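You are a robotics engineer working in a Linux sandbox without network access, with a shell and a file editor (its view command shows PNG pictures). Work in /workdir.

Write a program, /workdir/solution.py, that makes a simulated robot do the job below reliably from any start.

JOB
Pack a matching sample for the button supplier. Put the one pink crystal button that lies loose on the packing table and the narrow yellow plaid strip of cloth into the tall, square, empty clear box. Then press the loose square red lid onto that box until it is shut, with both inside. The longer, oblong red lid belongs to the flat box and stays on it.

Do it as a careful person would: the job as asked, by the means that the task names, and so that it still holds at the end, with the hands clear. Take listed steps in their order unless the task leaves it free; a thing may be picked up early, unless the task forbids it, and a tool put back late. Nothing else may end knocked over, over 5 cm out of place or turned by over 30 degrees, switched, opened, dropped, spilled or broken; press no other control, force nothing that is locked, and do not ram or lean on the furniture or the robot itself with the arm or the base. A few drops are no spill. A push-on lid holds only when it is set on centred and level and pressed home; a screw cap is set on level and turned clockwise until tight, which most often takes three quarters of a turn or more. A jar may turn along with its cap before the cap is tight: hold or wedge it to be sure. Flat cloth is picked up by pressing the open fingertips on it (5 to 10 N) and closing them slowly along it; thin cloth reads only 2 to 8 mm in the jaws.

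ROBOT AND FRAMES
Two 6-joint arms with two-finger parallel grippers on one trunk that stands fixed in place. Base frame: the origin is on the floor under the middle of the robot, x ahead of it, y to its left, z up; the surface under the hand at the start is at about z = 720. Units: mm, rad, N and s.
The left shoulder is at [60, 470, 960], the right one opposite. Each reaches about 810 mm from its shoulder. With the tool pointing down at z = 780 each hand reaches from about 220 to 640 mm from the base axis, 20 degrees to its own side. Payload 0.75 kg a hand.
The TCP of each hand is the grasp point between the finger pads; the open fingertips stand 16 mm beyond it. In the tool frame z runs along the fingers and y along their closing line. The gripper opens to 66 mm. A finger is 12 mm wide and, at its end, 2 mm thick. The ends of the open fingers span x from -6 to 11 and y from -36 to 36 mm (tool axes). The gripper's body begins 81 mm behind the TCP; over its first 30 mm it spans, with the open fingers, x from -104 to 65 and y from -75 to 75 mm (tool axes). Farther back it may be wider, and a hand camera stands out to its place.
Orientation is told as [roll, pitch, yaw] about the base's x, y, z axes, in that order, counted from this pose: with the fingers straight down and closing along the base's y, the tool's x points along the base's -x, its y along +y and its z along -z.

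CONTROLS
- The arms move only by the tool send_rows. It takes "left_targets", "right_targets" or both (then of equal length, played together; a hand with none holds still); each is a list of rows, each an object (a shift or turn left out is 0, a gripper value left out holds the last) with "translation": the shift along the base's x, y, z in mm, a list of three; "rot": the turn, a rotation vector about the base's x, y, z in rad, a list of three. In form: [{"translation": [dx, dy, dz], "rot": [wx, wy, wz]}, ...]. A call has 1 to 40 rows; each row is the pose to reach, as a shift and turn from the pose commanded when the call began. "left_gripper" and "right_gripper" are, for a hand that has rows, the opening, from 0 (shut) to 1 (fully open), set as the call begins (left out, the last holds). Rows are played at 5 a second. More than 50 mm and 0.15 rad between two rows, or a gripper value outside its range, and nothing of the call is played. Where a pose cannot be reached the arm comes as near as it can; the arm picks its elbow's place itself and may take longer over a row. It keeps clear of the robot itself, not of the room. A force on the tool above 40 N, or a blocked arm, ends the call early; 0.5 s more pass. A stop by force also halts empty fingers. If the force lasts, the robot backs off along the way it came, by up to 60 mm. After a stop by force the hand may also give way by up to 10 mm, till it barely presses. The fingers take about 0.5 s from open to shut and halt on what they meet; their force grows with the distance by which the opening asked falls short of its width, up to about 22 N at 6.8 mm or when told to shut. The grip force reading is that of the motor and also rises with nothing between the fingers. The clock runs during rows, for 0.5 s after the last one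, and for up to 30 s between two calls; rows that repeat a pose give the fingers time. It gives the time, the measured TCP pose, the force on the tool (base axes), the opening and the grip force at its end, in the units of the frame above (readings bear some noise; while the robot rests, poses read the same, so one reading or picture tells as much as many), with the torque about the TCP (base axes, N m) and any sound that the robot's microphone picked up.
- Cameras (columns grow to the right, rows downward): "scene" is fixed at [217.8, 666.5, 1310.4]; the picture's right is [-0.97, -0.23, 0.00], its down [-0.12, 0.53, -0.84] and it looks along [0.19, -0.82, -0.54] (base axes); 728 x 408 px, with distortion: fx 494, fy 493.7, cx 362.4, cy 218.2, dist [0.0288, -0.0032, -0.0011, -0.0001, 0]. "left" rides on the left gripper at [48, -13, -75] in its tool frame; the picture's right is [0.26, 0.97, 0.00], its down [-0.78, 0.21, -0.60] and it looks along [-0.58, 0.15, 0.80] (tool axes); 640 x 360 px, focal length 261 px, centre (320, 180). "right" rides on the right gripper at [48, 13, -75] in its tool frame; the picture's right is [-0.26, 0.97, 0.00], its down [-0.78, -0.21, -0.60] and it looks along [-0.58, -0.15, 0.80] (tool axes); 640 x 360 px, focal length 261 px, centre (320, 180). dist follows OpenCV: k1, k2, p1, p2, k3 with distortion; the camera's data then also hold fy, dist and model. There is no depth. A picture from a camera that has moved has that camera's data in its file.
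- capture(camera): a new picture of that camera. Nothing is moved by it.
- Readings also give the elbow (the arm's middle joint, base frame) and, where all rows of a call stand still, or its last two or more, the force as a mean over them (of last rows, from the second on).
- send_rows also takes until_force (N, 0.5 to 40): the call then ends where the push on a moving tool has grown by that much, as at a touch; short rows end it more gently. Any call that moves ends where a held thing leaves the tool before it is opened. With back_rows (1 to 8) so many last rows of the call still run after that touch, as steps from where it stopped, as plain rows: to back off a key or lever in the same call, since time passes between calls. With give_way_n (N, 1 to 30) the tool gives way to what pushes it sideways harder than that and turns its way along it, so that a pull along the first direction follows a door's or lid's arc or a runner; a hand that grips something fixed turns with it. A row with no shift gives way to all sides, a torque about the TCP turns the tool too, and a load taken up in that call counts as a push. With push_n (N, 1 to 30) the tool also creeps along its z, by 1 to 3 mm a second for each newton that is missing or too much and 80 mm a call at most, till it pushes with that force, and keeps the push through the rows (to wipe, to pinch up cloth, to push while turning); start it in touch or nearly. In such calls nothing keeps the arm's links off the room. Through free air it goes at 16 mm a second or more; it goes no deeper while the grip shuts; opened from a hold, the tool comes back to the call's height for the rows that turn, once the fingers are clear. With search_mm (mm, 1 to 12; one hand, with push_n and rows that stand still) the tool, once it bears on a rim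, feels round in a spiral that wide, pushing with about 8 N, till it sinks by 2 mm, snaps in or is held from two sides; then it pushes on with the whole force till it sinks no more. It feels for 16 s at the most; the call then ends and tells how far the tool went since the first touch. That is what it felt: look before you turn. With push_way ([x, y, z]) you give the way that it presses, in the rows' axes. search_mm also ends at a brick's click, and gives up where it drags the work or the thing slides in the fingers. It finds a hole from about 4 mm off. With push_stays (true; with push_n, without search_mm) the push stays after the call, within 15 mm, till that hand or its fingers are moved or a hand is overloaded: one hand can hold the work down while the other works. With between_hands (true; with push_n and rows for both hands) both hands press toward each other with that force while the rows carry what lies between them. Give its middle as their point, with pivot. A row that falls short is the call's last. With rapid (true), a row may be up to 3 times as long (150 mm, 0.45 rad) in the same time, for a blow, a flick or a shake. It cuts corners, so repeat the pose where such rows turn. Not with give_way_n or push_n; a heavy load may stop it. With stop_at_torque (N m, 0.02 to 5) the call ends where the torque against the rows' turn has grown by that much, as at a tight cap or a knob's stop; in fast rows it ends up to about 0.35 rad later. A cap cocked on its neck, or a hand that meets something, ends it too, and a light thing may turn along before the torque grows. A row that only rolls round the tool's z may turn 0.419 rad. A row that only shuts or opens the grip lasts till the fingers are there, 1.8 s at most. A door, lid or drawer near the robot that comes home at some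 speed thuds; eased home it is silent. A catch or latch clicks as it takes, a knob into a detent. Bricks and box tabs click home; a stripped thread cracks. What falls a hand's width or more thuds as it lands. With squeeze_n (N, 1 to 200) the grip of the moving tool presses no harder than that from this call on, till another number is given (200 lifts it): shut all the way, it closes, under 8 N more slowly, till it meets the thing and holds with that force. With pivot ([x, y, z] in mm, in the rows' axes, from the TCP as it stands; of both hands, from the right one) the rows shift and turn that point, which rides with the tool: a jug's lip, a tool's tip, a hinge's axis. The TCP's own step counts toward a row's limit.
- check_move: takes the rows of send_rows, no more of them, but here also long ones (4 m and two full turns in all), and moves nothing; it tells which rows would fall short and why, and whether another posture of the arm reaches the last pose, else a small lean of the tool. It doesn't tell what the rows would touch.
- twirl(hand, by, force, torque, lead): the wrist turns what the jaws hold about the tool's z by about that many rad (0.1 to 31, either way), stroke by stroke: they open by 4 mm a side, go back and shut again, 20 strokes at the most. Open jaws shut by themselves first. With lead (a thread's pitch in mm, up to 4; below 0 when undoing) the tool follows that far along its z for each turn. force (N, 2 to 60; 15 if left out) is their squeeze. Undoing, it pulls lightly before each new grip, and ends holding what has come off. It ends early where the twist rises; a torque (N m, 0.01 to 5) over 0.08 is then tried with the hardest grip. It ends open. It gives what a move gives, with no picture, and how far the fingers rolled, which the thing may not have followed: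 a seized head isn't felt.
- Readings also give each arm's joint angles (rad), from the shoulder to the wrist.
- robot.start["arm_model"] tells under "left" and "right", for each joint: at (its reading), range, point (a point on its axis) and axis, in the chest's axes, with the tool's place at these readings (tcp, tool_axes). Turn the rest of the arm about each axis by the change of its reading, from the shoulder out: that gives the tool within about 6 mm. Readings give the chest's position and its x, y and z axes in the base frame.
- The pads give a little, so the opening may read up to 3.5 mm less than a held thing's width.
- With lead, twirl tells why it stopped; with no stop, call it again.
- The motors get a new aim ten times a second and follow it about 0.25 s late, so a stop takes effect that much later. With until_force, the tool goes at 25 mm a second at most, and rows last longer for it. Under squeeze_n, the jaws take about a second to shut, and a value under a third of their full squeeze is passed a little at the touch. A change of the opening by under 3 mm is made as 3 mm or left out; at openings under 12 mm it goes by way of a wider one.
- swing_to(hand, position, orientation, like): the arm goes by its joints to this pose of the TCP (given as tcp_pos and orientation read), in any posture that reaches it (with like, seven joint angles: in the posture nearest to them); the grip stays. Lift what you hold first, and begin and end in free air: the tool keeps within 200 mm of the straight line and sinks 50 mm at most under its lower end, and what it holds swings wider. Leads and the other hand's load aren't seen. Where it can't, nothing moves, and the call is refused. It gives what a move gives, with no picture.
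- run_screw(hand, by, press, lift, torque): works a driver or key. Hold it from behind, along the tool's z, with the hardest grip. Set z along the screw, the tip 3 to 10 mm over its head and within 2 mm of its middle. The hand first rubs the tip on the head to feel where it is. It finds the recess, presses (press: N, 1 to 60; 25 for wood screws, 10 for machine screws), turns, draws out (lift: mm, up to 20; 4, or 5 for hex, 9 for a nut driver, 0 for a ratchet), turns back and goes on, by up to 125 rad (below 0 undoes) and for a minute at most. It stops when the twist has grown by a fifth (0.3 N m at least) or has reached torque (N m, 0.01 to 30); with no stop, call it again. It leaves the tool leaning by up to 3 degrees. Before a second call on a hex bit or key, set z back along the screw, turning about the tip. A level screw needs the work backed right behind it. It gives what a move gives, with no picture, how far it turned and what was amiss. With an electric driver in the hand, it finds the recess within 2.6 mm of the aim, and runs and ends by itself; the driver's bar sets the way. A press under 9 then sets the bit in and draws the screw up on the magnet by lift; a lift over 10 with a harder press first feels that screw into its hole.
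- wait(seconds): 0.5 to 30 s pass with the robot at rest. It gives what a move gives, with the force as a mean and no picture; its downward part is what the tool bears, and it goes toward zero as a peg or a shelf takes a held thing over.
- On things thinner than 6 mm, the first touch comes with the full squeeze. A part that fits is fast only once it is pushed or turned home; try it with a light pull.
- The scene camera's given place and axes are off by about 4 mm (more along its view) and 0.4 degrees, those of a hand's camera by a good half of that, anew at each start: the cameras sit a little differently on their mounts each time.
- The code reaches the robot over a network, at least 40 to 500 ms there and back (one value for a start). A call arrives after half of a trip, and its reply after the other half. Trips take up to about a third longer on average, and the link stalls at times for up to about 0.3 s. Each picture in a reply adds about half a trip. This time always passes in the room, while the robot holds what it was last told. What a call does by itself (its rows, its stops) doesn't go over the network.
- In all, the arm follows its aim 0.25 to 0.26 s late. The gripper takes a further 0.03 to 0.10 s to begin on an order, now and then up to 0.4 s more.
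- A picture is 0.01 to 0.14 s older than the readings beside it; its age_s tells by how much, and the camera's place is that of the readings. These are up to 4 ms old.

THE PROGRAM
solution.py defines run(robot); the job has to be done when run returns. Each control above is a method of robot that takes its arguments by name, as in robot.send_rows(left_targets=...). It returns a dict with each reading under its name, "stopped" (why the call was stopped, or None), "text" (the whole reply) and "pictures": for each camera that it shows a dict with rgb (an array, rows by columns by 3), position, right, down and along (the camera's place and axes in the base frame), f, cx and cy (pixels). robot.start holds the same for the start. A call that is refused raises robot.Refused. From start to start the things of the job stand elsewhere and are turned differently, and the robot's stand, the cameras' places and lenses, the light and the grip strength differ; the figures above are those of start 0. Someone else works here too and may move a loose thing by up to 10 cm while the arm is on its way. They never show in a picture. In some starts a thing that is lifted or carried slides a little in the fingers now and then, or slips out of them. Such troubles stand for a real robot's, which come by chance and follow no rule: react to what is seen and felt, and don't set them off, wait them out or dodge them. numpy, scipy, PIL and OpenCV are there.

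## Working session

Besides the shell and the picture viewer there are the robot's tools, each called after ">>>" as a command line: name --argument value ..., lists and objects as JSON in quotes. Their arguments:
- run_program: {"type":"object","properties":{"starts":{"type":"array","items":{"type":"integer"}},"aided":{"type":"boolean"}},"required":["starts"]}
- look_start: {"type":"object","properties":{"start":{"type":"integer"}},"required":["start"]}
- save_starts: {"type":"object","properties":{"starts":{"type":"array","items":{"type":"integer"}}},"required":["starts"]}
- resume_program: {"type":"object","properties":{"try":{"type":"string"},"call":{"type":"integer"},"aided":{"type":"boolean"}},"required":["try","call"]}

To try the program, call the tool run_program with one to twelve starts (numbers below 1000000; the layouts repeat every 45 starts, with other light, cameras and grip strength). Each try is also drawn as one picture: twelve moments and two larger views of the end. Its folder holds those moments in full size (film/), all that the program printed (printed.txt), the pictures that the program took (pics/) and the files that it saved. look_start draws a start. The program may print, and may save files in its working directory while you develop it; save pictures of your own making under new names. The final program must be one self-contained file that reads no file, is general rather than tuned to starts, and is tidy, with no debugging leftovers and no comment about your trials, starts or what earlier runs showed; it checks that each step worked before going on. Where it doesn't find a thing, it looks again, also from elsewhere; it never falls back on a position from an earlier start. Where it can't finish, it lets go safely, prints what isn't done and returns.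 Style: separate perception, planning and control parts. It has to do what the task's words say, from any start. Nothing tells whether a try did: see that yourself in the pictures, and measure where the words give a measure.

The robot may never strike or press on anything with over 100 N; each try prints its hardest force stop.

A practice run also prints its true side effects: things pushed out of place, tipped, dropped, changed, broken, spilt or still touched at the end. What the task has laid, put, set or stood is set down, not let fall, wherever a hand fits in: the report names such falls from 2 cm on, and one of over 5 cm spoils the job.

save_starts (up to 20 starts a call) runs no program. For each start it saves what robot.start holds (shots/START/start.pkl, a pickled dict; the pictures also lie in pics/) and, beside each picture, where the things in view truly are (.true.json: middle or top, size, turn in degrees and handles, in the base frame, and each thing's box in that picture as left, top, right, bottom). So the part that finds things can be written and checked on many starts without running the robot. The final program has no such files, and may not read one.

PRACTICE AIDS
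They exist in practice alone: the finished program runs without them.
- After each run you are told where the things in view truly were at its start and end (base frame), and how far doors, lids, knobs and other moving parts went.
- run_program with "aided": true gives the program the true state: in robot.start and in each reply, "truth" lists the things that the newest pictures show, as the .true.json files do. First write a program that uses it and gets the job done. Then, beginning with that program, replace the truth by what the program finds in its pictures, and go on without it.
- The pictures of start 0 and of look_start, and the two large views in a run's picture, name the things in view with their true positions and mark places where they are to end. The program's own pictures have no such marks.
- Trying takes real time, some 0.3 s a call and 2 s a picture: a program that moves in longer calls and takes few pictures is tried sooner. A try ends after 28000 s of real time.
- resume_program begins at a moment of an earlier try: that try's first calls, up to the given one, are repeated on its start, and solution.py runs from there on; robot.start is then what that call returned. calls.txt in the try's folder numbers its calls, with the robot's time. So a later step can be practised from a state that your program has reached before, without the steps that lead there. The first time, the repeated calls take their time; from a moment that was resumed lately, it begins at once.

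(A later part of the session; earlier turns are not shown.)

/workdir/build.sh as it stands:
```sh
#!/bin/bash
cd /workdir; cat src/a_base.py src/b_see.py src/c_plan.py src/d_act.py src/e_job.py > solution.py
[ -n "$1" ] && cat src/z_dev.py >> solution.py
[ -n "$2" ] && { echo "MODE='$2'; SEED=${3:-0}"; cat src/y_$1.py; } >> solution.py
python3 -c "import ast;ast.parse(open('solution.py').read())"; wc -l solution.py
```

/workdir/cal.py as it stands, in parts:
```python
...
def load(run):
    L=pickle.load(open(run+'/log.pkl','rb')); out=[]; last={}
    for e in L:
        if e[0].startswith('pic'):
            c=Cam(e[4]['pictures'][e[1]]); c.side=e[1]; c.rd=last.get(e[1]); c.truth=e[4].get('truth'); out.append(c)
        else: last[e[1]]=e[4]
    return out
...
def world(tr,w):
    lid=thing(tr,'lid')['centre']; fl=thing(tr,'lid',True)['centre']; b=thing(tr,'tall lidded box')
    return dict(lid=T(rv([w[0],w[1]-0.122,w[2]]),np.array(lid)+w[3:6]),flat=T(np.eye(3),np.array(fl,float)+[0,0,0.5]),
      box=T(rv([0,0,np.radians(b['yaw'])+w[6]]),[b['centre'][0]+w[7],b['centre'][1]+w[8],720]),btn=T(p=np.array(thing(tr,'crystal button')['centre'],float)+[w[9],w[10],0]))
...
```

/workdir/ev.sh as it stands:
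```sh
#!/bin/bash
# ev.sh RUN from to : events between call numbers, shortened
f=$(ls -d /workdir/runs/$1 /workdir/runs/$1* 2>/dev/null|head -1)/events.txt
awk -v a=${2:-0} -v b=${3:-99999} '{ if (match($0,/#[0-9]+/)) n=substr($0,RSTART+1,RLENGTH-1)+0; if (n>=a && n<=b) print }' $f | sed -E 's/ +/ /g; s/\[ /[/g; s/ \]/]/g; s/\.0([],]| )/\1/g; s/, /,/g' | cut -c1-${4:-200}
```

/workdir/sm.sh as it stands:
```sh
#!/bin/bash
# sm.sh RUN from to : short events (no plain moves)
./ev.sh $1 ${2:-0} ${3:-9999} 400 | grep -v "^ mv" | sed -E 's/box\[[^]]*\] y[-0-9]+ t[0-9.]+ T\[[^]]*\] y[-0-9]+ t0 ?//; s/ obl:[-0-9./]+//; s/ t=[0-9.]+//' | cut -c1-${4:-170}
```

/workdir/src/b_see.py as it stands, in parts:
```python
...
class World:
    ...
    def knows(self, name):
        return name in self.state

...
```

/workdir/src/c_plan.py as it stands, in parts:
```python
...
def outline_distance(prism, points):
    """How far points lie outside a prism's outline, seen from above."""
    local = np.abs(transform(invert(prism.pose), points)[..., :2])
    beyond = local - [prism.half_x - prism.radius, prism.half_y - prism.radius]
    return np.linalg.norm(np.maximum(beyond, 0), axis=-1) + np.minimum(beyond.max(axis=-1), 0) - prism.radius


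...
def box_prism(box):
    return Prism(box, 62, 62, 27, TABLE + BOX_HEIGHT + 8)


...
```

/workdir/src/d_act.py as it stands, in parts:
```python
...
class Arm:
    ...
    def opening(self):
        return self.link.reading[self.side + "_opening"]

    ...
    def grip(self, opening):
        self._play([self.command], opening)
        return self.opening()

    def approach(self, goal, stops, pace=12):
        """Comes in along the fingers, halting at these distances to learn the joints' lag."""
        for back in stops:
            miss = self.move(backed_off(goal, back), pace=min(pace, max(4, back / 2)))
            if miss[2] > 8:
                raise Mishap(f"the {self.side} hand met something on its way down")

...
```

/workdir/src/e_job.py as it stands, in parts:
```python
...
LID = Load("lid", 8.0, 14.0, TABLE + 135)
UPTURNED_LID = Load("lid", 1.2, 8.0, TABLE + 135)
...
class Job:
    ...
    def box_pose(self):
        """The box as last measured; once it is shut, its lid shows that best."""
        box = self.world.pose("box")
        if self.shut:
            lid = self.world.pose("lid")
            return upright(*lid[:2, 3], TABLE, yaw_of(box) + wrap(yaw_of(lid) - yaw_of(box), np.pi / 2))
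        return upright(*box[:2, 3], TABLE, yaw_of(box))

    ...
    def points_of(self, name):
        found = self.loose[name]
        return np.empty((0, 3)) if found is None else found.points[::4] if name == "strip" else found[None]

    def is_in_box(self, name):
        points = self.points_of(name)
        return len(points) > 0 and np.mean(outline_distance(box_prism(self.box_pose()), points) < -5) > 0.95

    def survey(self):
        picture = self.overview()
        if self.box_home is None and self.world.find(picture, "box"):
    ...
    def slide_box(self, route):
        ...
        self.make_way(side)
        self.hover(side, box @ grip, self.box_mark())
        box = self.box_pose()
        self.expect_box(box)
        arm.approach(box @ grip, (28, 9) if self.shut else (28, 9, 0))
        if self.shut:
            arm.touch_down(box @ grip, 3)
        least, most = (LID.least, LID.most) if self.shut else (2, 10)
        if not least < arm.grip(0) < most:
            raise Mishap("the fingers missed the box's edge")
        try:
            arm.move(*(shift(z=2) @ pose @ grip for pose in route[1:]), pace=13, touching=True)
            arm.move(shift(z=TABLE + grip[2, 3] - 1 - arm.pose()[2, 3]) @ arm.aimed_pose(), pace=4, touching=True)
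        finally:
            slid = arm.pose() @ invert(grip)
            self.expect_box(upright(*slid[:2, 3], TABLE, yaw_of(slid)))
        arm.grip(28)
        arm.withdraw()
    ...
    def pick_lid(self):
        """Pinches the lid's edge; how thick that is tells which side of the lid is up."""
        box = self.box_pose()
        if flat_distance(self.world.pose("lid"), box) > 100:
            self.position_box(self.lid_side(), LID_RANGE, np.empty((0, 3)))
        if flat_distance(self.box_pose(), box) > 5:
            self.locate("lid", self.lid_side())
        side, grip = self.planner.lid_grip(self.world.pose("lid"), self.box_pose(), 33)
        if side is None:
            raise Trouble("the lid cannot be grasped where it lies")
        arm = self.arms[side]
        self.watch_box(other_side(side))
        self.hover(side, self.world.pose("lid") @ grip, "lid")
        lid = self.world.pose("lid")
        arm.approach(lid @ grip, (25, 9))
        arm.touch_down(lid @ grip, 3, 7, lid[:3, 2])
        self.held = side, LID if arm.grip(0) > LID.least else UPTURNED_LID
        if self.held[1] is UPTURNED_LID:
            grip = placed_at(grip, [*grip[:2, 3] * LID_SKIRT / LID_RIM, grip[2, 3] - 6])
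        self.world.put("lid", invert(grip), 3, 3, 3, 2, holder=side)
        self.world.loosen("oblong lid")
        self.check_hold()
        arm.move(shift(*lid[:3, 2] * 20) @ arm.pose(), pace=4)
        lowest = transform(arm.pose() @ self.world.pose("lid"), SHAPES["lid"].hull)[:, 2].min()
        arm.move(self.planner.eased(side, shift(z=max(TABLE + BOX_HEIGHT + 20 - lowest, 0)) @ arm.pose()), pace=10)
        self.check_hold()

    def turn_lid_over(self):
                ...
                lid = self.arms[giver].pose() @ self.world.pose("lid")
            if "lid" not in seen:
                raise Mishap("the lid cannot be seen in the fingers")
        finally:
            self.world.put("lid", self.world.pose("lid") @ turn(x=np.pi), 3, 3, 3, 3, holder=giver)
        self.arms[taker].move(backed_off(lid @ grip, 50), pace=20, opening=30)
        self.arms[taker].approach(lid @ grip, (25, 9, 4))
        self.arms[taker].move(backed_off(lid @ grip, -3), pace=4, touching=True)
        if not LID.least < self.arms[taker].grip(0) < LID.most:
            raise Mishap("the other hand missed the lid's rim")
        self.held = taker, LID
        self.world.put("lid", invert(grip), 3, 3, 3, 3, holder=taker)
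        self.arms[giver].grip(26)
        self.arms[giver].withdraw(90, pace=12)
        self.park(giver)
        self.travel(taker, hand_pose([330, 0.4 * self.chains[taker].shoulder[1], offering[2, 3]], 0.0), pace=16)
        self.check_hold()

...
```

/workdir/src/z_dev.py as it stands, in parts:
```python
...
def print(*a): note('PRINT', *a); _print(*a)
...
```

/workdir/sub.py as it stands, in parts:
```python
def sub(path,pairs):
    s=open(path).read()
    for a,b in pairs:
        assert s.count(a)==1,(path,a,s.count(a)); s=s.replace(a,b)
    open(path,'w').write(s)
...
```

```bash
cd /workdir; sed -n 218,232p runs/031_start10/calls.txt | cut -c1-400; ls runs/031_start10; cat src/z_dev.py; ./ev.sh 031_start10 226 250
```

```text
218 334.1 s send_rows
219 336.1 s send_rows
220 337.1 s send_rows
221 338.1 s send_rows
222 339.0 s send_rows
223 340.0 s send_rows
224 340.9 s send_rows
225 341.9 s send_rows
226 343.0 s send_rows
227 344.8 s send_rows
228 345.8 s send_rows
229 348.5 s send_rows
230 348.6 s capture
231 349.7 s send_rows
232 349.8 s capture
calls.txt
events.txt
film
film.png
log.pkl
pics
printed.txt
solution.py


# ---- development logging (not part of the final program)
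import pickle, time, traceback, zlib
np.set_printoptions(suppress=True, precision=1, linewidth=200)
LOG = []; TRUTH = {}; EV = []
def note(*a):
    EV.append(' '.join(str(x) for x in a))
class Spy:
    def __init__(s, robot): s.r = robot; s.start = robot.start; s.Refused = robot.Refused; LOG.append(('start', None, s.slim(robot.start))); s.truth(robot.start)
    def slim(s, rep):
        rep = dict(rep); rep['pictures'] = {k: {**v, 'rgb': None} for k, v in rep.get('pictures', {}).items()}; rep['truth'] = [x for x in rep.get('truth', []) if 'lilac' not in x['name'] and x['centre'][1] < 400]; return rep
    def truth(s, rep):
        for x in rep.get('truth', []):
            n = {'tall lidded box': 'box', 'plaid strip': 'strip', 'crystal button': 'button'}.get(x['name'], x['name'])
            if n == 'lid' and x['size'][0] > 150: n = 'oblong lid'
            if n == 'button' and x['centre'][1] > 370 and x['centre'][0] > 440 or n == 'lid' and x['centre'][1] > 350: continue
            TRUTH[n] = x
    def send_rows(s, **k):
        rep = s.r.send_rows(**k); LOG.append(('send', k, s.slim(rep)))
        if rep.get('heard') or rep['stopped']: note('   !!', rep.get('heard'), rep['stopped'])
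        return rep
    def capture(s, **k):
        rep = s.r.capture(**k); LOG.append(('cap', k, s.slim(rep))); s.truth(rep); return rep
def wrap_method(cls, name, after):
    f = getattr(cls, name)
    def g(self, *a, **k):
        r = f(self, *a, **k); after(self, r, *a, **k); return r
    setattr(cls, name, g)
def before_method(cls, name):
    f = getattr(cls, name)
    def g(self, *a, **k):
        note(f'== {name} #{len(LOG)-1} t={self.link.reading["time_s"]}', *[getattr(x, 'name', x) for x in a if isinstance(x, (str, Load, dict))]); return f(self, *a, **k)
    setattr(cls, name, g)
FITS = []
def _match(w, fit, picture, name): FITS.append(f'{name[:3]}:' + ('-' if fit is None else f'{fit.support:.2f}/{fit.coverage:.2f}/{fit.surprise:.0f}'))
def _observe(j, r, camera, **k):
    o = []
    for n in sorted(r[1]):
        p = j.world._locate(n, r[0].joints, j.world.state)[0]; t = TRUTH.get(n)
        if n != 'oblong lid': o.append(f"{n}{p[:3,3]} y{yaw_of(p)/DEGREE:.0f} t{tilt_of(p)/DEGREE:.1f}" + (f" T{t['centre']} y{t['yaw']} t{t['tilt']}" if t else ''))
    note(f'  see #{len(LOG)-1}', camera, *FITS[-6:][:3], *o); FITS.clear()
def _move(a, miss, *goals, **k): k.get('touching') and k.get('pace') == 4 and abs(miss[2]) < 1.2 or note(f'  mv #{len(LOG)-1}', a.side[0], goals[-1][:3, 3], 'miss', miss, 'op', a.opening(), 'F', a.link.reading[a.side + '_force'], 'str', round(a.chain.stretch(goals[-1])), 'touch' if k.get('touching') else '')
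def _sight(j, r, name, picture): note('  sight', name, picture.camera, r, TRUTH.get(name, {}).get('centre', ''))
wrap_method(World, 'match', _match); wrap_method(Job, 'observe', _observe); wrap_method(Arm, 'move', _move); wrap_method(Job, 'sight', _sight)
wrap_method(Arm, 'grip', lambda a, r, o: note('  grip', a.side[0], o, '->', r))
wrap_method(World, 'find', lambda w, r, p, n: (note('  find', n, p.camera, r, *FITS[-6:], w.pose(n)[:3, 3] if r else ''), FITS.clear()))
for _n in 'survey calibrate slide_box position_box restore_box pick deposit pack pick_lid turn_lid_over confirm_lid set_lid_on press_lid close_box set_down recover'.split(): before_method(Job, _n)
_run = run; _print = print
def print(*a): note('PRINT', *a); _print(*a)
def run(robot):
    t0 = time.process_time()
    try: _run(Spy(robot))
    except Exception: note(traceback.format_exc()); _print(traceback.format_exc()[-600:])
    finally:
        note('cpu', time.process_time() - t0)
        open('events.txt', 'w').write('\n'.join(EV) + '\n')
        if type(robot).__name__ != 'Fake': pickle.dump(LOG, open('log.pkl', 'wb'))
 mv #227 l [292.2 75.2 857.6] miss [-0.1 1. -3.5] op 23.9 F [-0.3,-0.1,-9.3] str 474 
 mv #228 l [292.1 76.3 855.] miss [0.1 -0.2 -0.4] op 23.9 F [1.9,-2,-7.6] str 473 
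== restore_box #228 t=345.8
 mv #229 l [263.4 69.4 1003.2] miss [-1.7 1.1 2.] op 65.9 F [1.1,-2.4,-7.6] str 523 
 see #230 left lid:0.97/0.97/0 obl:0.92/0.92/0 box:- lid[304.8 20.7 811.8] y12 t0.1 T[308,16,811] y-169 t0
== slide_box #230 t=348.5
 mv #231 l [264.2 68.2 1003.5] miss [0.7 0.2 0.5] op 65.9 F [10.9,-19.9,5.4] str 525 
 see #232 left lid:0.96/0.96/0 obl:0.92/0.92/0 box:- lid[304.7 20.7 811.9] y12 t0.1 T[308,16,811] y-169 t0
 mv #233 l [293.5 74.6 861.5] miss [-0.6 -2. -0.9] op 33 F [0.9,-2.3,6] str 476 
 see #234 left lid:1.00/0.30/1 obl:- box:- lid[304.6 20.8 812.1] y12 t0.2 T[308,16,811] y-169 t0
 mv #235 l [293.4 74.6 844.5] miss [0.5 0.4 1.1] op 33 F [-8.5,13,1.4] str 472 
 mv #236 l [293.4 74.6 825.5] miss [-0.3 0.1 0.2] op 33 F [2.2,-1.8,5.8] str 468 
 mv #241 l [293.4 74.6 814.5] miss [-0.2 -0.3 1.6] op 32.6 F [-0.3,-1.2,10.6] str 466 touch
 grip l 0 -> 10.9
 mv #243 l [356.5 129.3 818.5] miss [0.3 0.9 -1.7] op 10.9 F [5.6,-8.4,-6.7] str 461 touch
 grip l 28 -> 27.9
 mv #246 l [358.3 130.9 861.8] miss [-0. 1.5 -2.] op 27.9 F [1.4,-1.2,-9.7] str 470 
 mv #247 l [317.6 116.6 1003.2] miss [-0.4 1.3 2.7] op 65.9 F [1.4,-0.6,-7.4] str 513 
 see #248 left lid:0.94/0.94/1 obl:0.97/0.93/1 box:- lid[366.6 72. 811.8] y8 t0.1 T[370,66,811] y-172 t0
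== recover #248 t=370.6
 mv #249 l [290. 400. 1000.] miss [0.8 2.1 -0.2] op 65.9 F [10.5,-4.9,0.9] str 355 
PRINT Done: the box is packed and shut.
cpu 13.597213474
```

```bash
cd /workdir; python3 - <<'E'
import pickle
L=pickle.load(open('runs/031_start10/log.pkl','rb'))
print(type(L), len(L))
for i,e in enumerate(L):
    if 218<=i<=227:
        r=e if isinstance(e,dict) else e[-1]
        print(i, type(e), [type(x) for x in e] if not isinstance(e,dict) else list(e.keys()))
        break
E
```

```text
<class 'list'> 250
218 <class 'tuple'> [<class 'str'>, <class 'dict'>, <class 'dict'>]
```

```bash
cd /workdir; python3 - <<'E'
import pickle
L=pickle.load(open('runs/031_start10/log.pkl','rb'))
for i in list(range(219,228))+list(range(236,244)):
    k,o,r=L[i]
    print(i,k,[ (x['translation'] and [round(v,1) for v in x['translation']]) for x in o.get('left_targets',[])][-2:], o.get('left_gripper'), r['left_tcp_pos'], r['left_force'], r['left_opening'], r['left_finger_force'], r['left_moment'], r.get('stopped') and 'STOP')
print(L[225][2]['text'][:900])
E
cat runs/031_start10/printed.txt | tail -20
```

```text
219 send [[-0.6, 4.3, -22.9], [-0.6, 4.3, -22.9]] None [298.0, 65.0, 841.0] [1.5, -1.9, 5.9] 32.8 0.1 [0.23, 0.24, 0.05] None
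220 send [[-0.3, -5.7, 1.0], [-0.3, -5.7, 1.0]] None [298.4, 63.1, 838.4] [-7.4, 12.9, 1.4] 32.8 0.1 [-0.13, -0.08, 0.05] None
221 send [[-2.2, 3.7, -5.3], [-2.2, 3.7, -5.3]] None [297.1, 64.4, 834.8] [-2.2, 5.2, 2.8] 32.8 0.1 [-0.3, -0.15, 0.01] None
222 send [[0.0, 0.0, -2.0], [0.0, 0.0, -2.0]] None [296.7, 64.8, 833.6] [-0.1, 1.7, 4.7] 32.8 0.2 [0.18, 0.14, -0.02] None
223 send [[0.0, 0.0, -2.0], [0.0, 0.0, -2.0]] None [296.7, 64.8, 833.5] [-1.0, 4.6, 7.6] 32.8 0.1 [0.26, 0.23, 0.01] None
224 send [[0.0, 0.0, -2.0], [0.0, 0.0, -2.0]] None [297.4, 63.6, 833.4] [-0.9, 1.3, 9.9] 32.5 0.1 [0.27, 0.25, -0.01] None
225 send [[0.0, 0.0, 0.0], [0.0, 0.0, 0.0]] 0.0 [297.5, 63.6, 833.7] [1.0, -2.3, 3.1] 10.9 31.3 [0.46, 0.19, -0.05] STOP
226 send [[0.0, 0.0, 0.0], [0.0, 0.0, 0.0]] 0.36363636363636365 [297.5, 63.5, 833.8] [-1.1, 1.7, -0.7] 23.9 0.0 [0.09, 0.06, -0.01] None
227 send [[0.6, -1.4, 51.4], [0.6, -1.4, 51.4]] None [297.1, 64.0, 869.9] [-0.3, -0.1, -9.3] 23.9 0.0 [-0.35, -0.1, 0.0] None
236 send [[-4.6, 1.7, -23.7], [-4.6, 1.7, -23.7]] None [298.2, 63.1, 842.1] [2.2, -1.8, 5.8] 33.0 0.1 [0.25, 0.24, 0.01] None
237 send [[1.1, 0.3, -3.2], [1.1, 0.3, -3.2]] None [298.5, 63.4, 839.6] [1.5, -1.3, 4.9] 33.0 0.1 [0.2, 0.27, 0.06] None
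238 send [[0.0, -0.0, -2.0], [0.0, -0.0, -2.0]] None [298.3, 63.5, 836.5] [1.3, -2.7, 5.6] 33.0 0.0 [0.31, 0.18, -0.02] None
239 send [[0.0, -0.0, -2.0], [0.0, -0.0, -2.0]] None [298.6, 63.1, 835.0] [1.2, -1.8, 5.4] 33.0 0.1 [0.31, 0.15, 0.0] None
240 send [[0.0, -0.0, -2.0], [0.0, -0.0, -2.0]] None [298.7, 63.1, 833.5] [1.5, -1.0, 7.4] 32.9 0.0 [0.27, 0.18, 0.0] None
241 send [[0.0, -0.0, -2.0], [0.0, -0.0, -2.0]] None [298.9, 62.8, 833.3] [-0.3, -1.2, 10.6] 32.6 0.1 [0.22, 0.24, -0.05] None
242 send [[0.0, 0.0, 0.0], [0.0, 0.0, 0.0]] 0.0 [298.9, 61.9, 833.5] [-2.4, 4.0, 8.2] 10.9 31.2 [-0.07, 0.11, -0.02] None
243 send [[70.8, 52.9, 22.0], [70.8, 52.9, 22.0]] None [364.8, 118.1, 833.8] [5.6, -8.4, -6.7] 10.9 31.4 [-0.18, -0.32, 0.0] None
time_s: 341.9
left_tcp_pos: [297.5, 63.6, 833.7]
left_orientation: [-0.061, 0.001, 0.213]
left_force: [1.0, -2.3, 3.1]
left_mean force: [-0.67, 2.11, 12.2]
left_moment: [0.46, 0.19, -0.05]
left_opening: 10.9
left_finger_force: 31.3
left_joint angles: [1.033, 0.529, 0.0, 1.587, 0.026, 0.969, 1.23]
left_elbow: [163.7, 296.0, 1188.9]
right_tcp_pos: [298.0, -403.3, 1012.2]
right_orientation: [-0.044, -0.021, 0.005]
right_force: [-0.7, 0.9, -0.6]
right_mean force: [6.12, 2.68, -0.67]
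right_moment: [-0.09, 0.02, -0.01]
right_opening: 65.9
right_finger_force: 0.1
right_joint angles: [0.312, -0.361, 0.0, 2.1, -0.049, 1.396, 0.314]
right_elbow: [12.1, -485.0, 1262.2]
left joints allow a turn about the tool's z of: [4.189, -1.745]
chest position: [0.1, 0.0, 959.9]
chest axes: [[1.0, 0.0, 0.0], [0.0, 1.0, 0.0], [0.0, 0.0, 1.0]]
stops so far: 1, the hardest at 40 N
stopped in row 1 (left hand): the 
Trying again: the right hand was stopped: stopped in row 6 (right hand): the held thing left the tool; the commanded pose is now the measured one.
Trying again: the right hand was stopped: stopped in row 18 (right hand): the held thing left the tool; the commanded pose is now the measured one.
Trying again: the left hand was stopped: stopped in row 1 (left hand): the force on the tool passed its limit at 40 N (the readings are from after the stop); the commanded pose is now the measured one.
Done: the box is packed and shut.
```

```bash
cd /workdir; rm -rf src_ctx5; cp -r src src_ctx5; cat sub.py; python3 - <<'E'
from sub import *
sub('src/e_job.py',[
("""        points = self.points_of(name)
        return len(points) > 0 and np.mean(outline_distance(box_prism(self.box_pose()), points) < -5) > 0.95
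""","""        points = self.points_of(name)
        if not len(points) or not self.world.knows("box"):
            return False
        return np.mean(outline_distance(box_prism(self.box_pose()), points) < -5) > 0.95
"""),
("        if not least < arm.grip(0) < most:\n","        if not least < arm.pinch() < most:\n"),
("        self.held = side, LID if arm.grip(0) > LID.least else UPTURNED_LID\n","        self.held = side, LID if arm.pinch() > LID.least else UPTURNED_LID\n"),
("        if not LID.least < self.arms[taker].grip(0) < LID.most:\n","        if not LID.least < self.arms[taker].pinch() < LID.most:\n"),
])
sub('src/d_act.py',[
("""    def approach(self, goal, stops, pace=12):
""","""    def pinch(self):
        \"\"\"Shuts the fingers on an edge in two steps, so that they do not strike it; returns the opening.\"\"\"
        self.grip(17)
        return self.grip(0)

    def approach(self, goal, stops, pace=12):
""")])
E
./build.sh dev
```

```text
def sub(path,pairs):
    s=open(path).read()
    for a,b in pairs:
        assert s.count(a)==1,(path,a,s.count(a)); s=s.replace(a,b)
    open(path,'w').write(s)
def between(path,a,b,new):
    s=open(path).read(); i=s.index(a); j=s.index(b,i+1) if b else len(s); open(path,'w').write(s[:i]+new+s[j:])
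1970 solution.py
```

>>> run_program --starts '[12,21,22,23,24,25]' --aided true

```text
start 12: the program ran to its end; ended at 326 s after 181 calls; force stops 0; side effects: none; picture: runs/032_start12/film.png
truly, at the start (base frame, mm): crystal button middle [230.0, 176.0, 723.0], turned -99.0 degrees; tall lidded box middle [476.0, 68.0, 766.0], turned 127.0 degrees; plaid strip middle [476.0, 247.0, 721.0], its own corners [[433.0, 273.0, 721.0], [466.0, 204.0, 724.0], [501.0, 218.0, 721.0], [495.0, 254.0, 721.0]], 100% lying open; lid middle [447.0, -130.0, 791.0], turned -90.0 degrees; lid middle [490.0, -120.0, 779.0], turned 0.0 degrees; flat button box middle [490.0, -120.0, 750.0], turned 0.0 degrees
truly, at the end (base frame, mm): tall lidded box middle [479.0, 62.0, 766.0], turned 127.0 degrees; plaid strip middle [467.0, 63.0, 730.0], its own corners [[448.0, 60.0, 726.0], [432.0, 55.0, 726.0], [467.0, 39.0, 725.0], [489.0, 61.0, 733.0]], 100% lying open; lid middle [490.0, -120.0, 779.0], turned 0.0 degrees; flat button box middle [490.0, -120.0, 750.0], turned 0.0 degrees; lid middle [479.0, 62.0, 811.0], turned 37.0 degrees
Done: the box is packed and shut.

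start 21: the program ran to its end; ended at 271 s after 140 calls; force stops 0; side effects: stock pink on the floor; picture: runs/032_start21/film.png
truly, at the start (base frame, mm): crystal button middle [389.0, 302.0, 723.0], turned 129.0 degrees; tall lidded box middle [452.0, 77.0, 766.0], turned 106.0 degrees; plaid strip middle [426.0, 247.0, 721.0], its own corners [[383.0, 273.0, 721.0], [416.0, 204.0, 724.0], [451.0, 218.0, 721.0], [445.0, 254.0, 721.0]], 100% lying open; lid middle [397.0, -130.0, 791.0], turned -90.0 degrees; lid middle [440.0, -120.0, 779.0], turned 0.0 degrees; flat button box middle [440.0, -120.0, 750.0], turned 0.0 degrees; square tub middle [590.0, -280.0, 754.0], turned -90.0 degrees; lilac crystal button middle [552.0, 237.0, 723.0], turned -6.0 degrees; lilac crystal button middle [564.0, 212.0, 723.0], turned 26.0 degrees
truly, at the end (base frame, mm): tall lidded box middle [452.0, 77.0, 766.0], turned 106.0 degrees; plaid strip middle [426.0, 247.0, 721.0], its own corners [[383.0, 273.0, 721.0], [416.0, 204.0, 724.0], [451.0, 218.0, 721.0], [445.0, 254.0, 721.0]], 100% lying open; lid middle [397.0, -130.0, 791.0], turned -90.0 degrees; lid middle [440.0, -120.0, 779.0], turned 0.0 degrees; narrow zip bag middle [581.0, 375.0, 722.0], its own corners [[541.0, 405.0, 721.0], [537.0, 351.0, 722.0], [617.0, 345.0, 723.0], [621.0, 400.0, 721.0]], 100% lying open; flat button box middle [440.0, -120.0, 750.0], turned 0.0 degrees; lilac crystal button middle [552.0, 237.0, 723.0], turned -6.0 degrees; lilac crystal button middle [567.0, 247.0, 723.0], turned -76.0 degrees; square tub middle [590.0, -280.0, 754.0], turned -90.0 degrees; lilac crystal button middle [566.0, 230.0, 723.0], turned 5.0 degrees; lilac crystal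 button middle [581.0, 251.0, 723.0], turned -36.0 degrees; lilac crystal button middle [564.0, 212.0, 723.0], turned 26.0 degrees; small zip bag middle [584.0, 237.0, 724.0], its own corners [[532.0, 246.0, 725.0], [556.0, 192.0, 725.0], [637.0, 228.0, 722.0], [612.0, 282.0, 721.0]], 100% lying open; medium zip bag middle [625.0, 389.0, 721.0], its own corners [[587.0, 346.0, 720.0], [653.0, 339.0, 722.0], [662.0, 430.0, 720.0], [597.0, 437.0, 720.0]], 100% lying open; lilac crystal button middle [586.0, 237.0, 723.0], turned -86.0 degrees; medium zip bag middle [633.0, 404.0, 725.0], its own corners [[597.0, 359.0, 725.0], [663.0, 355.0, 724.0], [669.0, 447.0, 727.0], [603.0, 451.0, 728.0]], 100% lying open
Trying again: the box cannot be watched.
Trying again: the box cannot be watched.
Not done: the button is not in the box; the strip is not in the box; the lid is not shut; the button was not found.

start 22: the program ran to its end; ended at 318 s after 181 calls; force stops 0; side effects: none; picture: runs/032_start22/film.png
truly, at the start (base frame, mm): crystal button middle [403.0, 158.0, 723.0], turned -143.0 degrees; tall lidded box middle [509.0, 98.0, 766.0], turned -168.0 degrees; plaid strip middle [426.0, 297.0, 721.0], its own corners [[383.0, 323.0, 721.0], [416.0, 254.0, 724.0], [451.0, 268.0, 721.0], [445.0, 304.0, 721.0]], 100% lying open; lid middle [397.0, -80.0, 791.0], turned -90.0 degrees; lid middle [440.0, -70.0, 779.0], turned 0.0 degrees; flat button box middle [440.0, -70.0, 750.0], turned 0.0 degrees; lilac crystal button middle [552.0, 287.0, 723.0], turned -6.0 degrees; lilac crystal button middle [564.0, 262.0, 723.0], turned 26.0 degrees; lilac crystal button middle [566.0, 280.0, 723.0], turned 5.0 degrees; lilac crystal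 button middle [567.0, 297.0, 723.0], turned -76.0 degrees; lilac crystal button middle [578.0, 268.0, 723.0], turned 86.0 degrees; small zip bag middle [584.0, 287.0, 724.0], its own corners [[532.0, 296.0, 725.0], [556.0, 242.0, 725.0], [637.0, 278.0, 722.0], [612.0, 332.0, 721.0]], 100% lying open; lilac crystal button middle [581.0, 301.0, 723.0], turned -36.0 degrees; lilac crystal button middle [586.0, 287.0, 723.0], turned -86.0 degrees; lilac crystal button middle [595.0, 275.0, 723.0], turned -28.0 degrees; square tub middle [590.0, -230.0, 754.0], turned -90.0 degrees
truly, at the end (base frame, mm): tall lidded box middle [509.0, 88.0, 766.0], turned -169.0 degrees; lilac crystal button middle [484.0, 474.0, 729.0], turned 42.0 degrees; lilac crystal button middle [489.0, 487.0, 729.0], turned -66.0 degrees; lilac crystal button middle [498.0, 476.0, 732.0], turned -13.0 degrees; lilac crystal button middle [488.0, 500.0, 730.0], turned 84.0 degrees; narrow zip bag of seven lilac buttons middle [504.0, 488.0, 735.0], its own corners [[457.0, 511.0, 730.0], [460.0, 459.0, 729.0], [553.0, 464.0, 738.0], [549.0, 517.0, 739.0]], 100% lying open; lilac crystal button middle [501.0, 495.0, 732.0], turned -43.0 degrees; lilac crystal button middle [507.0, 482.0, 727.0], turned -59.0 degrees; narrow zip bag of lilac buttons and one blue middle [508.0, 488.0, 727.0], its own corners [[556.0, 464.0, 729.0], [553.0, 517.0, 729.0], [460.0, 512.0, 726.0], [463.0, 459.0, 725.0]], 100% lying open; lilac crystal button middle [501.0, 530.0, 733.0], turned -53.0 degrees; crystal button middle [509.0, 502.0, 727.0], turned 48.0 degrees; crystal button middle [491.0, 534.0, 727.0], turned 5.0 degrees; lilac crystal button middle [521.0, 479.0, 727.0], turned 77.0 degrees; narrow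 zip bag of eight lilac buttons middle [500.0, 542.0, 734.0], its own corners [[547.0, 518.0, 728.0], [544.0, 571.0, 729.0], [452.0, 566.0, 738.0], [455.0, 513.0, 737.0]], 100% lying open; lilac crystal button middle [499.0, 544.0, 733.0], turned -33.0 degrees; oblong tub middle [502.0, 543.0, 745.0], turned -87.0 degrees
Done: the box is packed and shut.

start 23: the program ran to its end; ended at 336 s after 176 calls; force stops 0; side effects: none; picture: runs/032_start23/film.png
truly, at the start (base frame, mm): crystal button middle [398.0, 230.0, 723.0], turned -18.0 degrees; tall lidded box middle [434.0, 4.0, 766.0], turned -132.0 degrees; plaid strip middle [476.0, 197.0, 721.0], its own corners [[433.0, 223.0, 721.0], [466.0, 154.0, 724.0], [501.0, 168.0, 721.0], [495.0, 204.0, 721.0]], 100% lying open; lid middle [447.0, -180.0, 791.0], turned -90.0 degrees; lid middle [490.0, -170.0, 779.0], turned 0.0 degrees; flat button box middle [490.0, -170.0, 750.0], turned 0.0 degrees; lilac crystal button middle [603.0, 187.0, 723.0], turned -6.0 degrees; lilac crystal button middle [614.0, 161.0, 723.0], turned 26.0 degrees; lilac crystal button middle [616.0, 180.0, 723.0], turned 4.0 degrees; lilac crystal button middle [617.0, 196.0, 723.0], turned -76.0 degrees; lilac crystal button middle [628.0, 168.0, 723.0], turned 86.0 degrees; small zip bag middle [634.0, 187.0, 724.0], its own corners [[582.0, 196.0, 725.0], [606.0, 142.0, 725.0], [687.0, 177.0, 722.0], [662.0, 232.0, 721.0]], 100% lying open; lilac crystal button middle [636.0, 187.0, 723.0], turned -86.0 degrees; lilac crystal button middle [631.0, 201.0, 723.0], turned -36.0 degrees; lilac crystal button middle [645.0, 175.0, 723.0], turned -28.0 degrees; square tub middle [640.0, -330.0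, 754.0], turned -90.0 degrees
truly, at the end (base frame, mm): crystal button middle [428.0, 0.0, 727.0], turned -33.0 degrees; tall lidded box middle [427.0, 0.0, 766.0], turned -132.0 degrees; plaid strip middle [414.0, 10.0, 731.0], its own corners [[396.0, -2.0, 725.0], [380.0, -4.0, 725.0], [419.0, -8.0, 725.0], [431.0, 16.0, 746.0]], 91% lying open; lid middle [447.0, -180.0, 791.0], turned -90.0 degrees; lilac crystal button middle [524.0, 399.0, 728.0], turned 55.0 degrees; crystal button middle [523.0, 434.0, 727.0], turned -24.0 degrees; lilac crystal button middle [525.0, 384.0, 728.0], turned 84.0 degrees; crystal button middle [524.0, 449.0, 727.0], turned -37.0 degrees; lilac crystal button middle [522.0, 484.0, 728.0], turned -72.0 degrees; lilac crystal button middle [534.0, 374.0, 729.0], turned 42.0 degrees; lilac crystal button middle [538.0, 400.0, 730.0], turned 84.0 degrees; lilac crystal button middle [539.0, 387.0, 729.0], turned -66.0 degrees; lid middle [490.0, -170.0, 779.0], turned 0.0 degrees; crystal button middle [541.0, 434.0, 727.0], turned 5.0 degrees; crystal button middle [522.0, 510.0, 728.0], turned -18.0 degrees; lilac crystal button middle [548.0, 376.0, 732.0], turned -13.0 degrees
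Trying again: the box is no longer where it was.
Trying again: the box is no longer where it was.
Not done: the lid is not shut; the lid cannot be grasped where it lies.

start 24: the program ran to its end; ended at 316 s after 181 calls; force stops 0; side effects: none; picture: runs/032_start24/film.png
truly, at the start (base frame, mm): crystal button middle [287.0, 251.0, 723.0], turned -26.0 degrees; tall lidded box middle [490.0, 94.0, 766.0], turned -76.0 degrees; plaid strip middle [426.0, 247.0, 721.0], its own corners [[383.0, 273.0, 721.0], [416.0, 204.0, 724.0], [451.0, 218.0, 721.0], [445.0, 254.0, 721.0]], 100% lying open; lid middle [397.0, -130.0, 791.0], turned -90.0 degrees; lid middle [440.0, -120.0, 779.0], turned 0.0 degrees; flat button box middle [440.0, -120.0, 750.0], turned 0.0 degrees; square tub middle [590.0, -280.0, 754.0], turned -90.0 degrees; lilac crystal button middle [553.0, 237.0, 723.0], turned -6.0 degrees; lilac crystal button middle [564.0, 211.0, 723.0], turned 26.0 degrees; lilac crystal button middle [566.0, 230.0, 723.0], turned 4.0 degrees; lilac crystal button middle [567.0, 246.0, 723.0], turned -76.0 degrees; lilac crystal button middle [578.0, 218.0, 723.0], turned 86.0 degrees; small zip bag middle [584.0, 237.0, 724.0], its own corners [[532.0, 246.0, 725.0], [556.0, 192.0, 725.0], [637.0, 227.0, 722.0], [612.0, 282.0, 721.0]], 100% lying open; lilac crystal button middle [586.0, 237.0, 723.0], turned -86.0 degrees; lilac crystal button middle [581.0, 251.0, 723.0], turned -36.0 degrees; lilac crystal button middle [595.0, 225.0, 723.0], turned -28.0 degrees
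truly, at the end (base frame, mm): tall lidded box middle [495.0, 88.0, 766.0], turned -75.0 degrees; lilac crystal button middle [475.0, 434.0, 728.0], turned 84.0 degrees; lilac crystal button middle [474.0, 449.0, 728.0], turned 55.0 degrees; narrow zip bag of seven lilac buttons middle [504.0, 438.0, 735.0], its own corners [[457.0, 461.0, 730.0], [460.0, 409.0, 729.0], [553.0, 414.0, 738.0], [549.0, 467.0, 739.0]], 100% lying open; oblong tub middle [502.0, 492.0, 745.0], turned -87.0 degrees; lid middle [441.0, -120.0, 779.0], turned 0.0 degrees; narrow zip bag middle [581.0, 375.0, 722.0], its own corners [[541.0, 405.0, 721.0], [537.0, 350.0, 722.0], [617.0, 345.0, 723.0], [621.0, 400.0, 721.0]], 100% lying open; flat button box middle [441.0, -120.0, 750.0], turned 0.0 degrees; square tub middle [590.0, -280.0, 754.0], turned -90.0 degrees; lilac crystal button middle [553.0, 237.0, 723.0], turned -6.0 degrees; lid middle [495.0, 89.0, 813.0], turned 104.0 degrees; lilac crystal button middle [567.0, 246.0, 723.0], turned -76.0 degrees; lilac crystal button middle [566.0, 230.0, 723.0], turned 4.0 degrees; lilac crystal button middle [581.0, 251.0, 723.0], turned -36.0 degrees; lilac crystal button middle [564.0, 211.0, 723.0], turned 26.0 degrees; medium zip bag middle [625.0, 389.0, 721.0], its own corners [[587.0, 345.0, 720.0], [653.0, 339.0, 722.0], [662.0, 430.0, 720.0], [597.0, 437.0, 720.0]], 100% lying open
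Done: the box is packed and shut.

start 25: the program ran to its end; ended at 340 s after 182 calls; force stops 0; side effects: none; picture: runs/032_start25/film.png
truly, at the start (base frame, mm): crystal button middle [307.0, 193.0, 723.0], turned 44.0 degrees; tall lidded box middle [494.0, 102.0, 766.0], turned -52.0 degrees; plaid strip middle [426.0, 247.0, 721.0], its own corners [[383.0, 273.0, 721.0], [416.0, 204.0, 724.0], [451.0, 218.0, 721.0], [445.0, 254.0, 721.0]], 100% lying open; lid middle [397.0, -130.0, 791.0], turned -90.0 degrees; lid middle [440.0, -120.0, 779.0], turned 0.0 degrees; flat button box middle [440.0, -120.0, 750.0], turned 0.0 degrees; lilac crystal button middle [553.0, 237.0, 723.0], turned -6.0 degrees; lilac crystal button middle [564.0, 211.0, 723.0], turned 26.0 degrees; lilac crystal button middle [566.0, 230.0, 723.0], turned 4.0 degrees; lilac crystal button middle [567.0, 246.0, 723.0], turned -76.0 degrees; lilac crystal button middle [578.0, 218.0, 723.0], turned 86.0 degrees; lilac crystal button middle [484.0, 424.0, 729.0], turned 42.0 degrees; lilac crystal button middle [581.0, 251.0, 723.0], turned -36.0 degrees; small zip bag middle [584.0, 237.0, 724.0], its own corners [[532.0, 246.0, 725.0], [556.0, 192.0, 725.0], [637.0, 227.0, 722.0], [612.0, 282.0, 721.0]], 100% lying open; lilac crystal button middle [475.0, 434.0, 728.0], turned 84.0 degrees; lilac crystal button middle [586.0, 237.0, 723.0], turned -86.0 degrees
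truly, at the end (base frame, mm): tall lidded box middle [502.0, 93.0, 766.0], turned -52.0 degrees; oblong tub middle [502.0, 492.0, 745.0], turned -87.0 degrees; lid middle [440.0, -121.0, 779.0], turned 0.0 degrees; narrow zip bag middle [581.0, 375.0, 722.0], its own corners [[541.0, 405.0, 721.0], [537.0, 350.0, 722.0], [617.0, 345.0, 723.0], [621.0, 400.0, 721.0]], 100% lying open; flat button box middle [440.0, -121.0, 750.0], turned 0.0 degrees; lid middle [502.0, 94.0, 813.0], turned 38.0 degrees; square tub middle [590.0, -280.0, 754.0], turned -90.0 degrees; lilac crystal button middle [553.0, 237.0, 723.0], turned -6.0 degrees; lilac crystal button middle [567.0, 246.0, 723.0], turned -76.0 degrees; lilac crystal button middle [566.0, 230.0, 723.0], turned 4.0 degrees; lilac crystal button middle [581.0, 251.0, 723.0], turned -36.0 degrees; lilac crystal button middle [564.0, 211.0, 723.0], turned 26.0 degrees; small zip bag middle [584.0, 237.0, 724.0], its own corners [[532.0, 246.0, 725.0], [556.0, 192.0, 725.0], [637.0, 227.0, 722.0], [612.0, 282.0, 721.0]], 100% lying open; medium zip bag middle [625.0, 389.0, 721.0], its own corners [[587.0, 345.0, 720.0], [653.0, 339.0, 722.0], [662.0, 430.0, 720.0], [597.0, 437.0, 720.0]], 100% lying open; lilac crystal button middle [586.0, 237.0, 723.0], turned -86.0 degrees
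Done: the box is packed and shut.
```

```bash
cd /workdir; ./sm.sh 032_start21 0 140 200 | head -120
```

```text
== survey #0
 find box scene True box:0.38/0.38/0 box:0.38/0.38/0 box:0.36/0.36/0 box:0.36/0.36/0 box:0.36/0.36/0 box:0.94/0.94/0 [465.1 78.5 720.]
 sight button scene [400.3 303.5 722.6] [389,302,723]
 sight strip scene [433.9 246.3 721.] [426,247,721]
== calibrate #3 right lid
 see #6 right box:0.91/0.37/1
 find lid right True lid:0.60/0.23/4 obl:0.71/0.52/3 obl:0.70/0.51/3 lid:1.00/0.85/0 obl:0.78/0.74/6 [377.8 -137.2 765.5]
== confirm_lid #6 right
 see #8 right lid:1.00/1.00/4 box:0.57/0.26/14 lid[384.2 -133. 764.] y0 t3.3 T[397,-130,791] y-90 t7
 see #10 right lid:1.00/1.00/3 box:0.42/0.39/14 lid[392.6 -130.6 762.8] y2 t4.4 T[397,-130,791] y-90 t7
 see #12 right lid:1.00/1.00/2 box:0.85/0.21/23 lid[393.5 -129.3 762.9] y2 t4.1 T[397,-130,791] y-90 t7
 see #14 right lid:1.00/1.00/1 box:0.47/0.30/13 lid[395.7 -127.8 762.7] y1 t4.1 T[397,-130,791] y-90 t7
 see #16 right lid:1.00/1.00/0 box:0.64/0.35/10 lid[395.8 -127.7 762.7] y1 t4.1 T[397,-130,791] y-90 t7
 see #18 right lid:1.00/1.00/1 box:0.42/0.41/12 lid[396.5 -126.6 762.6] y1 t4 T[397,-130,791] y-90 t7
== calibrate #18 left lid
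 see #21 left lid:0.73/0.73/3 box:1.00/0.27/4
 find lid left True obl:0.57/0.34/7 obl:0.40/0.22/1 obl:0.42/0.23/1 obl:0.38/0.23/1 lid:0.94/0.92/1 [391.6 -126. 780.8]
== confirm_lid #21 left
 see #23 left lid:0.96/0.95/0 box:- lid[382.8 -131. 792.9] y2 t4.9 T[397,-130,791] y-90 t7
 see #25 left lid:0.97/0.97/3 box:0.98/0.56/10 lid[387.4 -133.3 791.9] y-1 t6.9 T[397,-130,791] y-90 t7
 see #27 left lid:0.97/0.97/1 box:- lid[387.1 -133.6 791.6] y-1 t6.9 T[397,-130,791] y-90 t7
 see #29 left lid:1.00/0.88/0 box:1.00/0.25/1 lid[387.3 -134.1 791.9] y-1 t6.7 T[397,-130,791] y-90 t7
 see #31 left lid:0.96/0.96/0 box:1.00/0.21/0 lid[387.2 -134.1 791.7] y-1 t6.8 T[397,-130,791] y-90 t7
 see #33 left lid:0.98/0.98/0 box:0.99/0.67/0 lid[387.3 -134.2 791.4] y-1 t6.8 T[397,-130,791] y-90 t7
== calibrate #33 left box
 see #35 left lid:- box:0.97/0.97/1 
 see #37 left lid:0.99/0.99/1 box:0.97/0.90/0 lid[387.7 -134.6 791.3] y-1 t6.9 T[397,-130,791] y-90 t7
 see #39 left lid:- box:1.00/1.00/0 
 see #41 left lid:- box:1.00/1.00/0 
 see #43 left lid:0.97/0.68/0 box:0.84/0.84/0 lid[387.6 -134.3 791.4] y-1 t6.9 T[397,-130,791] y-90 t7
 see #45 left lid:- box:0.80/0.18/0
 sight button left [384.1 299.5 722.6] [389,302,723]
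 see #47 left lid:- box:1.00/0.35/0 
 sight strip left [415.3 240.8 721.] [426,247,721]
== pack #47 button
 see #49 left lid:- box:0.91/0.34/1 
 sight button left [383.9 299. 722.6] [389,302,723]
== pick #49 button
== position_box #49 left
 see #52 left lid:- box:-
 grip l 20 -> 20.2
 grip l 0 -> 12.6
== deposit #63
 see #65 right lid:- box:0.19/0.19/3
 find box right False box:0.47/0.47/6 box:0.44/0.43/0 box:0.38/0.37/0 box:0.56/0.21/0 box:0.64/0.24/0 box:0.53/0.20/0 
 see #68 right lid:- box:0.47/0.43/1
 find box right False box:0.44/0.43/1 box:0.44/0.43/2 box:0.44/0.43/2 
 see #70 right lid:- box:0.39/0.37/3
 find box right False box:0.28/0.25/0 box:0.28/0.25/0 box:0.28/0.25/0 box:0.34/0.30/0 box:0.36/0.32/0 box:0.34/0.30/0 
 see #73 left lid:0.95/0.43/0 box:0.97/0.71/0 lid[387. -133.5 791.3] y-1 t6.9 T[397,-130,791] y-90 t7
 see #75 right lid:0.74/0.17/2 box:0.13/0.13/1
 find box right False box:0.34/0.29/1 box:0.35/0.30/0 box:0.37/0.31/0 box:0.40/0.36/6 box:0.42/0.38/1 box:0.43/0.39/0 
 see #78 right lid:- box:0.48/0.44/1
 find box right False box:0.83/0.82/35 box:0.93/0.92/36 
 see #80 right lid:- box:0.32/0.31/1
 find box right False box:0.34/0.30/1 box:0.36/0.32/0 box:0.25/0.24/1 box:0.33/0.28/0 box:0.33/0.28/0 box:0.29/0.25/0 
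 see #83 left lid:0.98/0.44/0 box:0.99/0.70/0 lid[387. -133.4 791.2] y-1 t6.9 T[397,-130,791] y-90 t7
PRINT Trying again: the box cannot be watched.
== recover #83
== pack #83 button
== deposit #83
 see #85 right lid:0.71/0.17/1 box:0.37/0.36/3
 find box right False box:0.36/0.35/2 box:0.34/0.34/0 box:0.33/0.33/0 box:0.39/0.36/0 box:0.39/0.35/0 box:0.40/0.36/0 
 see #88 right lid:- box:0.49/0.44/1
 find box right False box:0.94/0.94/35 
 see #90 right lid:- box:0.34/0.32/1
 find box right False box:0.30/0.26/0 box:0.28/0.24/0 box:0.28/0.24/0 box:0.31/0.26/0 box:0.31/0.26/0 box:0.31/0.26/0 
 see #93 left lid:0.98/0.45/0 box:0.95/0.67/0 lid[387. -133.4 791.2] y-1 t6.9 T[397,-130,791] y-90 t7
 see #95 right lid:0.71/0.17/1 box:0.22/0.21/3
 find box right False box:0.27/0.26/3 box:0.39/0.39/5 box:0.42/0.42/1 box:0.46/0.42/1 box:0.39/0.36/0 box:0.40/0.37/0 
 see #98 right lid:- box:0.50/0.46/1
 find box right False box:0.96/0.94/35 
 see #100 right lid:- box:0.41/0.39/2
 find box right False box:0.35/0.27/0 box:0.34/0.30/6 box:0.36/0.27/3 box:0.34/0.30/0 box:0.33/0.29/0 box:0.29/0.28/3 
 see #103 left lid:0.97/0.62/0 box:0.96/0.67/0 lid[387. -133.5 791.2] y-1 t6.9 T[397,-130,791] y-90 t7
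PRINT Trying again: the box cannot be watched.
== recover #103
 !! thud None
 grip l 26 -> 26.4
== pack #104 button
 !! thud None
 see #106 left lid:1.00/0.22/0 box:1.00/1.00/0 
 sight button left None [-36,429,3]
 see #108 left lid:1.00/0.51/0 box:1.00/1.00/0 lid[387. -133.4 791.2] y-1 t6.9 T[397,-130,791] y-90 t7
 sight button left None [-36,429,3]
 see #111 right lid:- box:0.19/0.15/3
 sight button right None [-36,429,3]
 sight button scene None [-36,429,3]
 see #115 left lid:- box:0.98/0.98/0 
 sight button left None [-36,429,3]
 see #118 right lid:0.23/0.19/0 box:0.36/0.19/1
 sight button right None [-36,429,3]
 see #121 left lid:1.00/0.30/0 box:1.00/0.47/0 lid[386.5 -134. 791.3] y-1 t6.9 T[397,-130,791] y-90 t7
 sight button left None [-36,429,3]
 see #123 left lid:1.00/1.00/2 box:0.99/0.65/0 lid[386.7 -134.1 791.4] y-1 t6.9 T[397,-130,791] y-90 t7
 sight button left None [-36,429,3]
 see #126 right lid:0.49/0.41/11 box:0.58/0.56/4
 sight button right None [-36,429,3]
 see #129 left lid:1.00/0.24/0 box:1.00/1.00/0 
 sight button left None [-36,429,3]
 see #131 left lid:1.00/0.48/0 box:0.98/0.51/0 lid[388.1 -133.4 791.4] y-1 t6.9 T[397,-130,791] y-90 t7
 sight button left None [-36,429,3]
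 see #134 right lid:- box:0.41/0.26/3
 sight button right None [-36,429,3]
 see #137 left lid:- box:1.00/0.58/0 
 sight button left None [-36,429,3]
== recover #137
== restore_box #137
 see #139 left lid:0.95/0.19/0 box:0.95/0.95/0 
== recover #139
PRINT Not done: the button is not in the box; the strip is not in the box; the lid is not shut; the button was not found.
cpu 22.121069838
```

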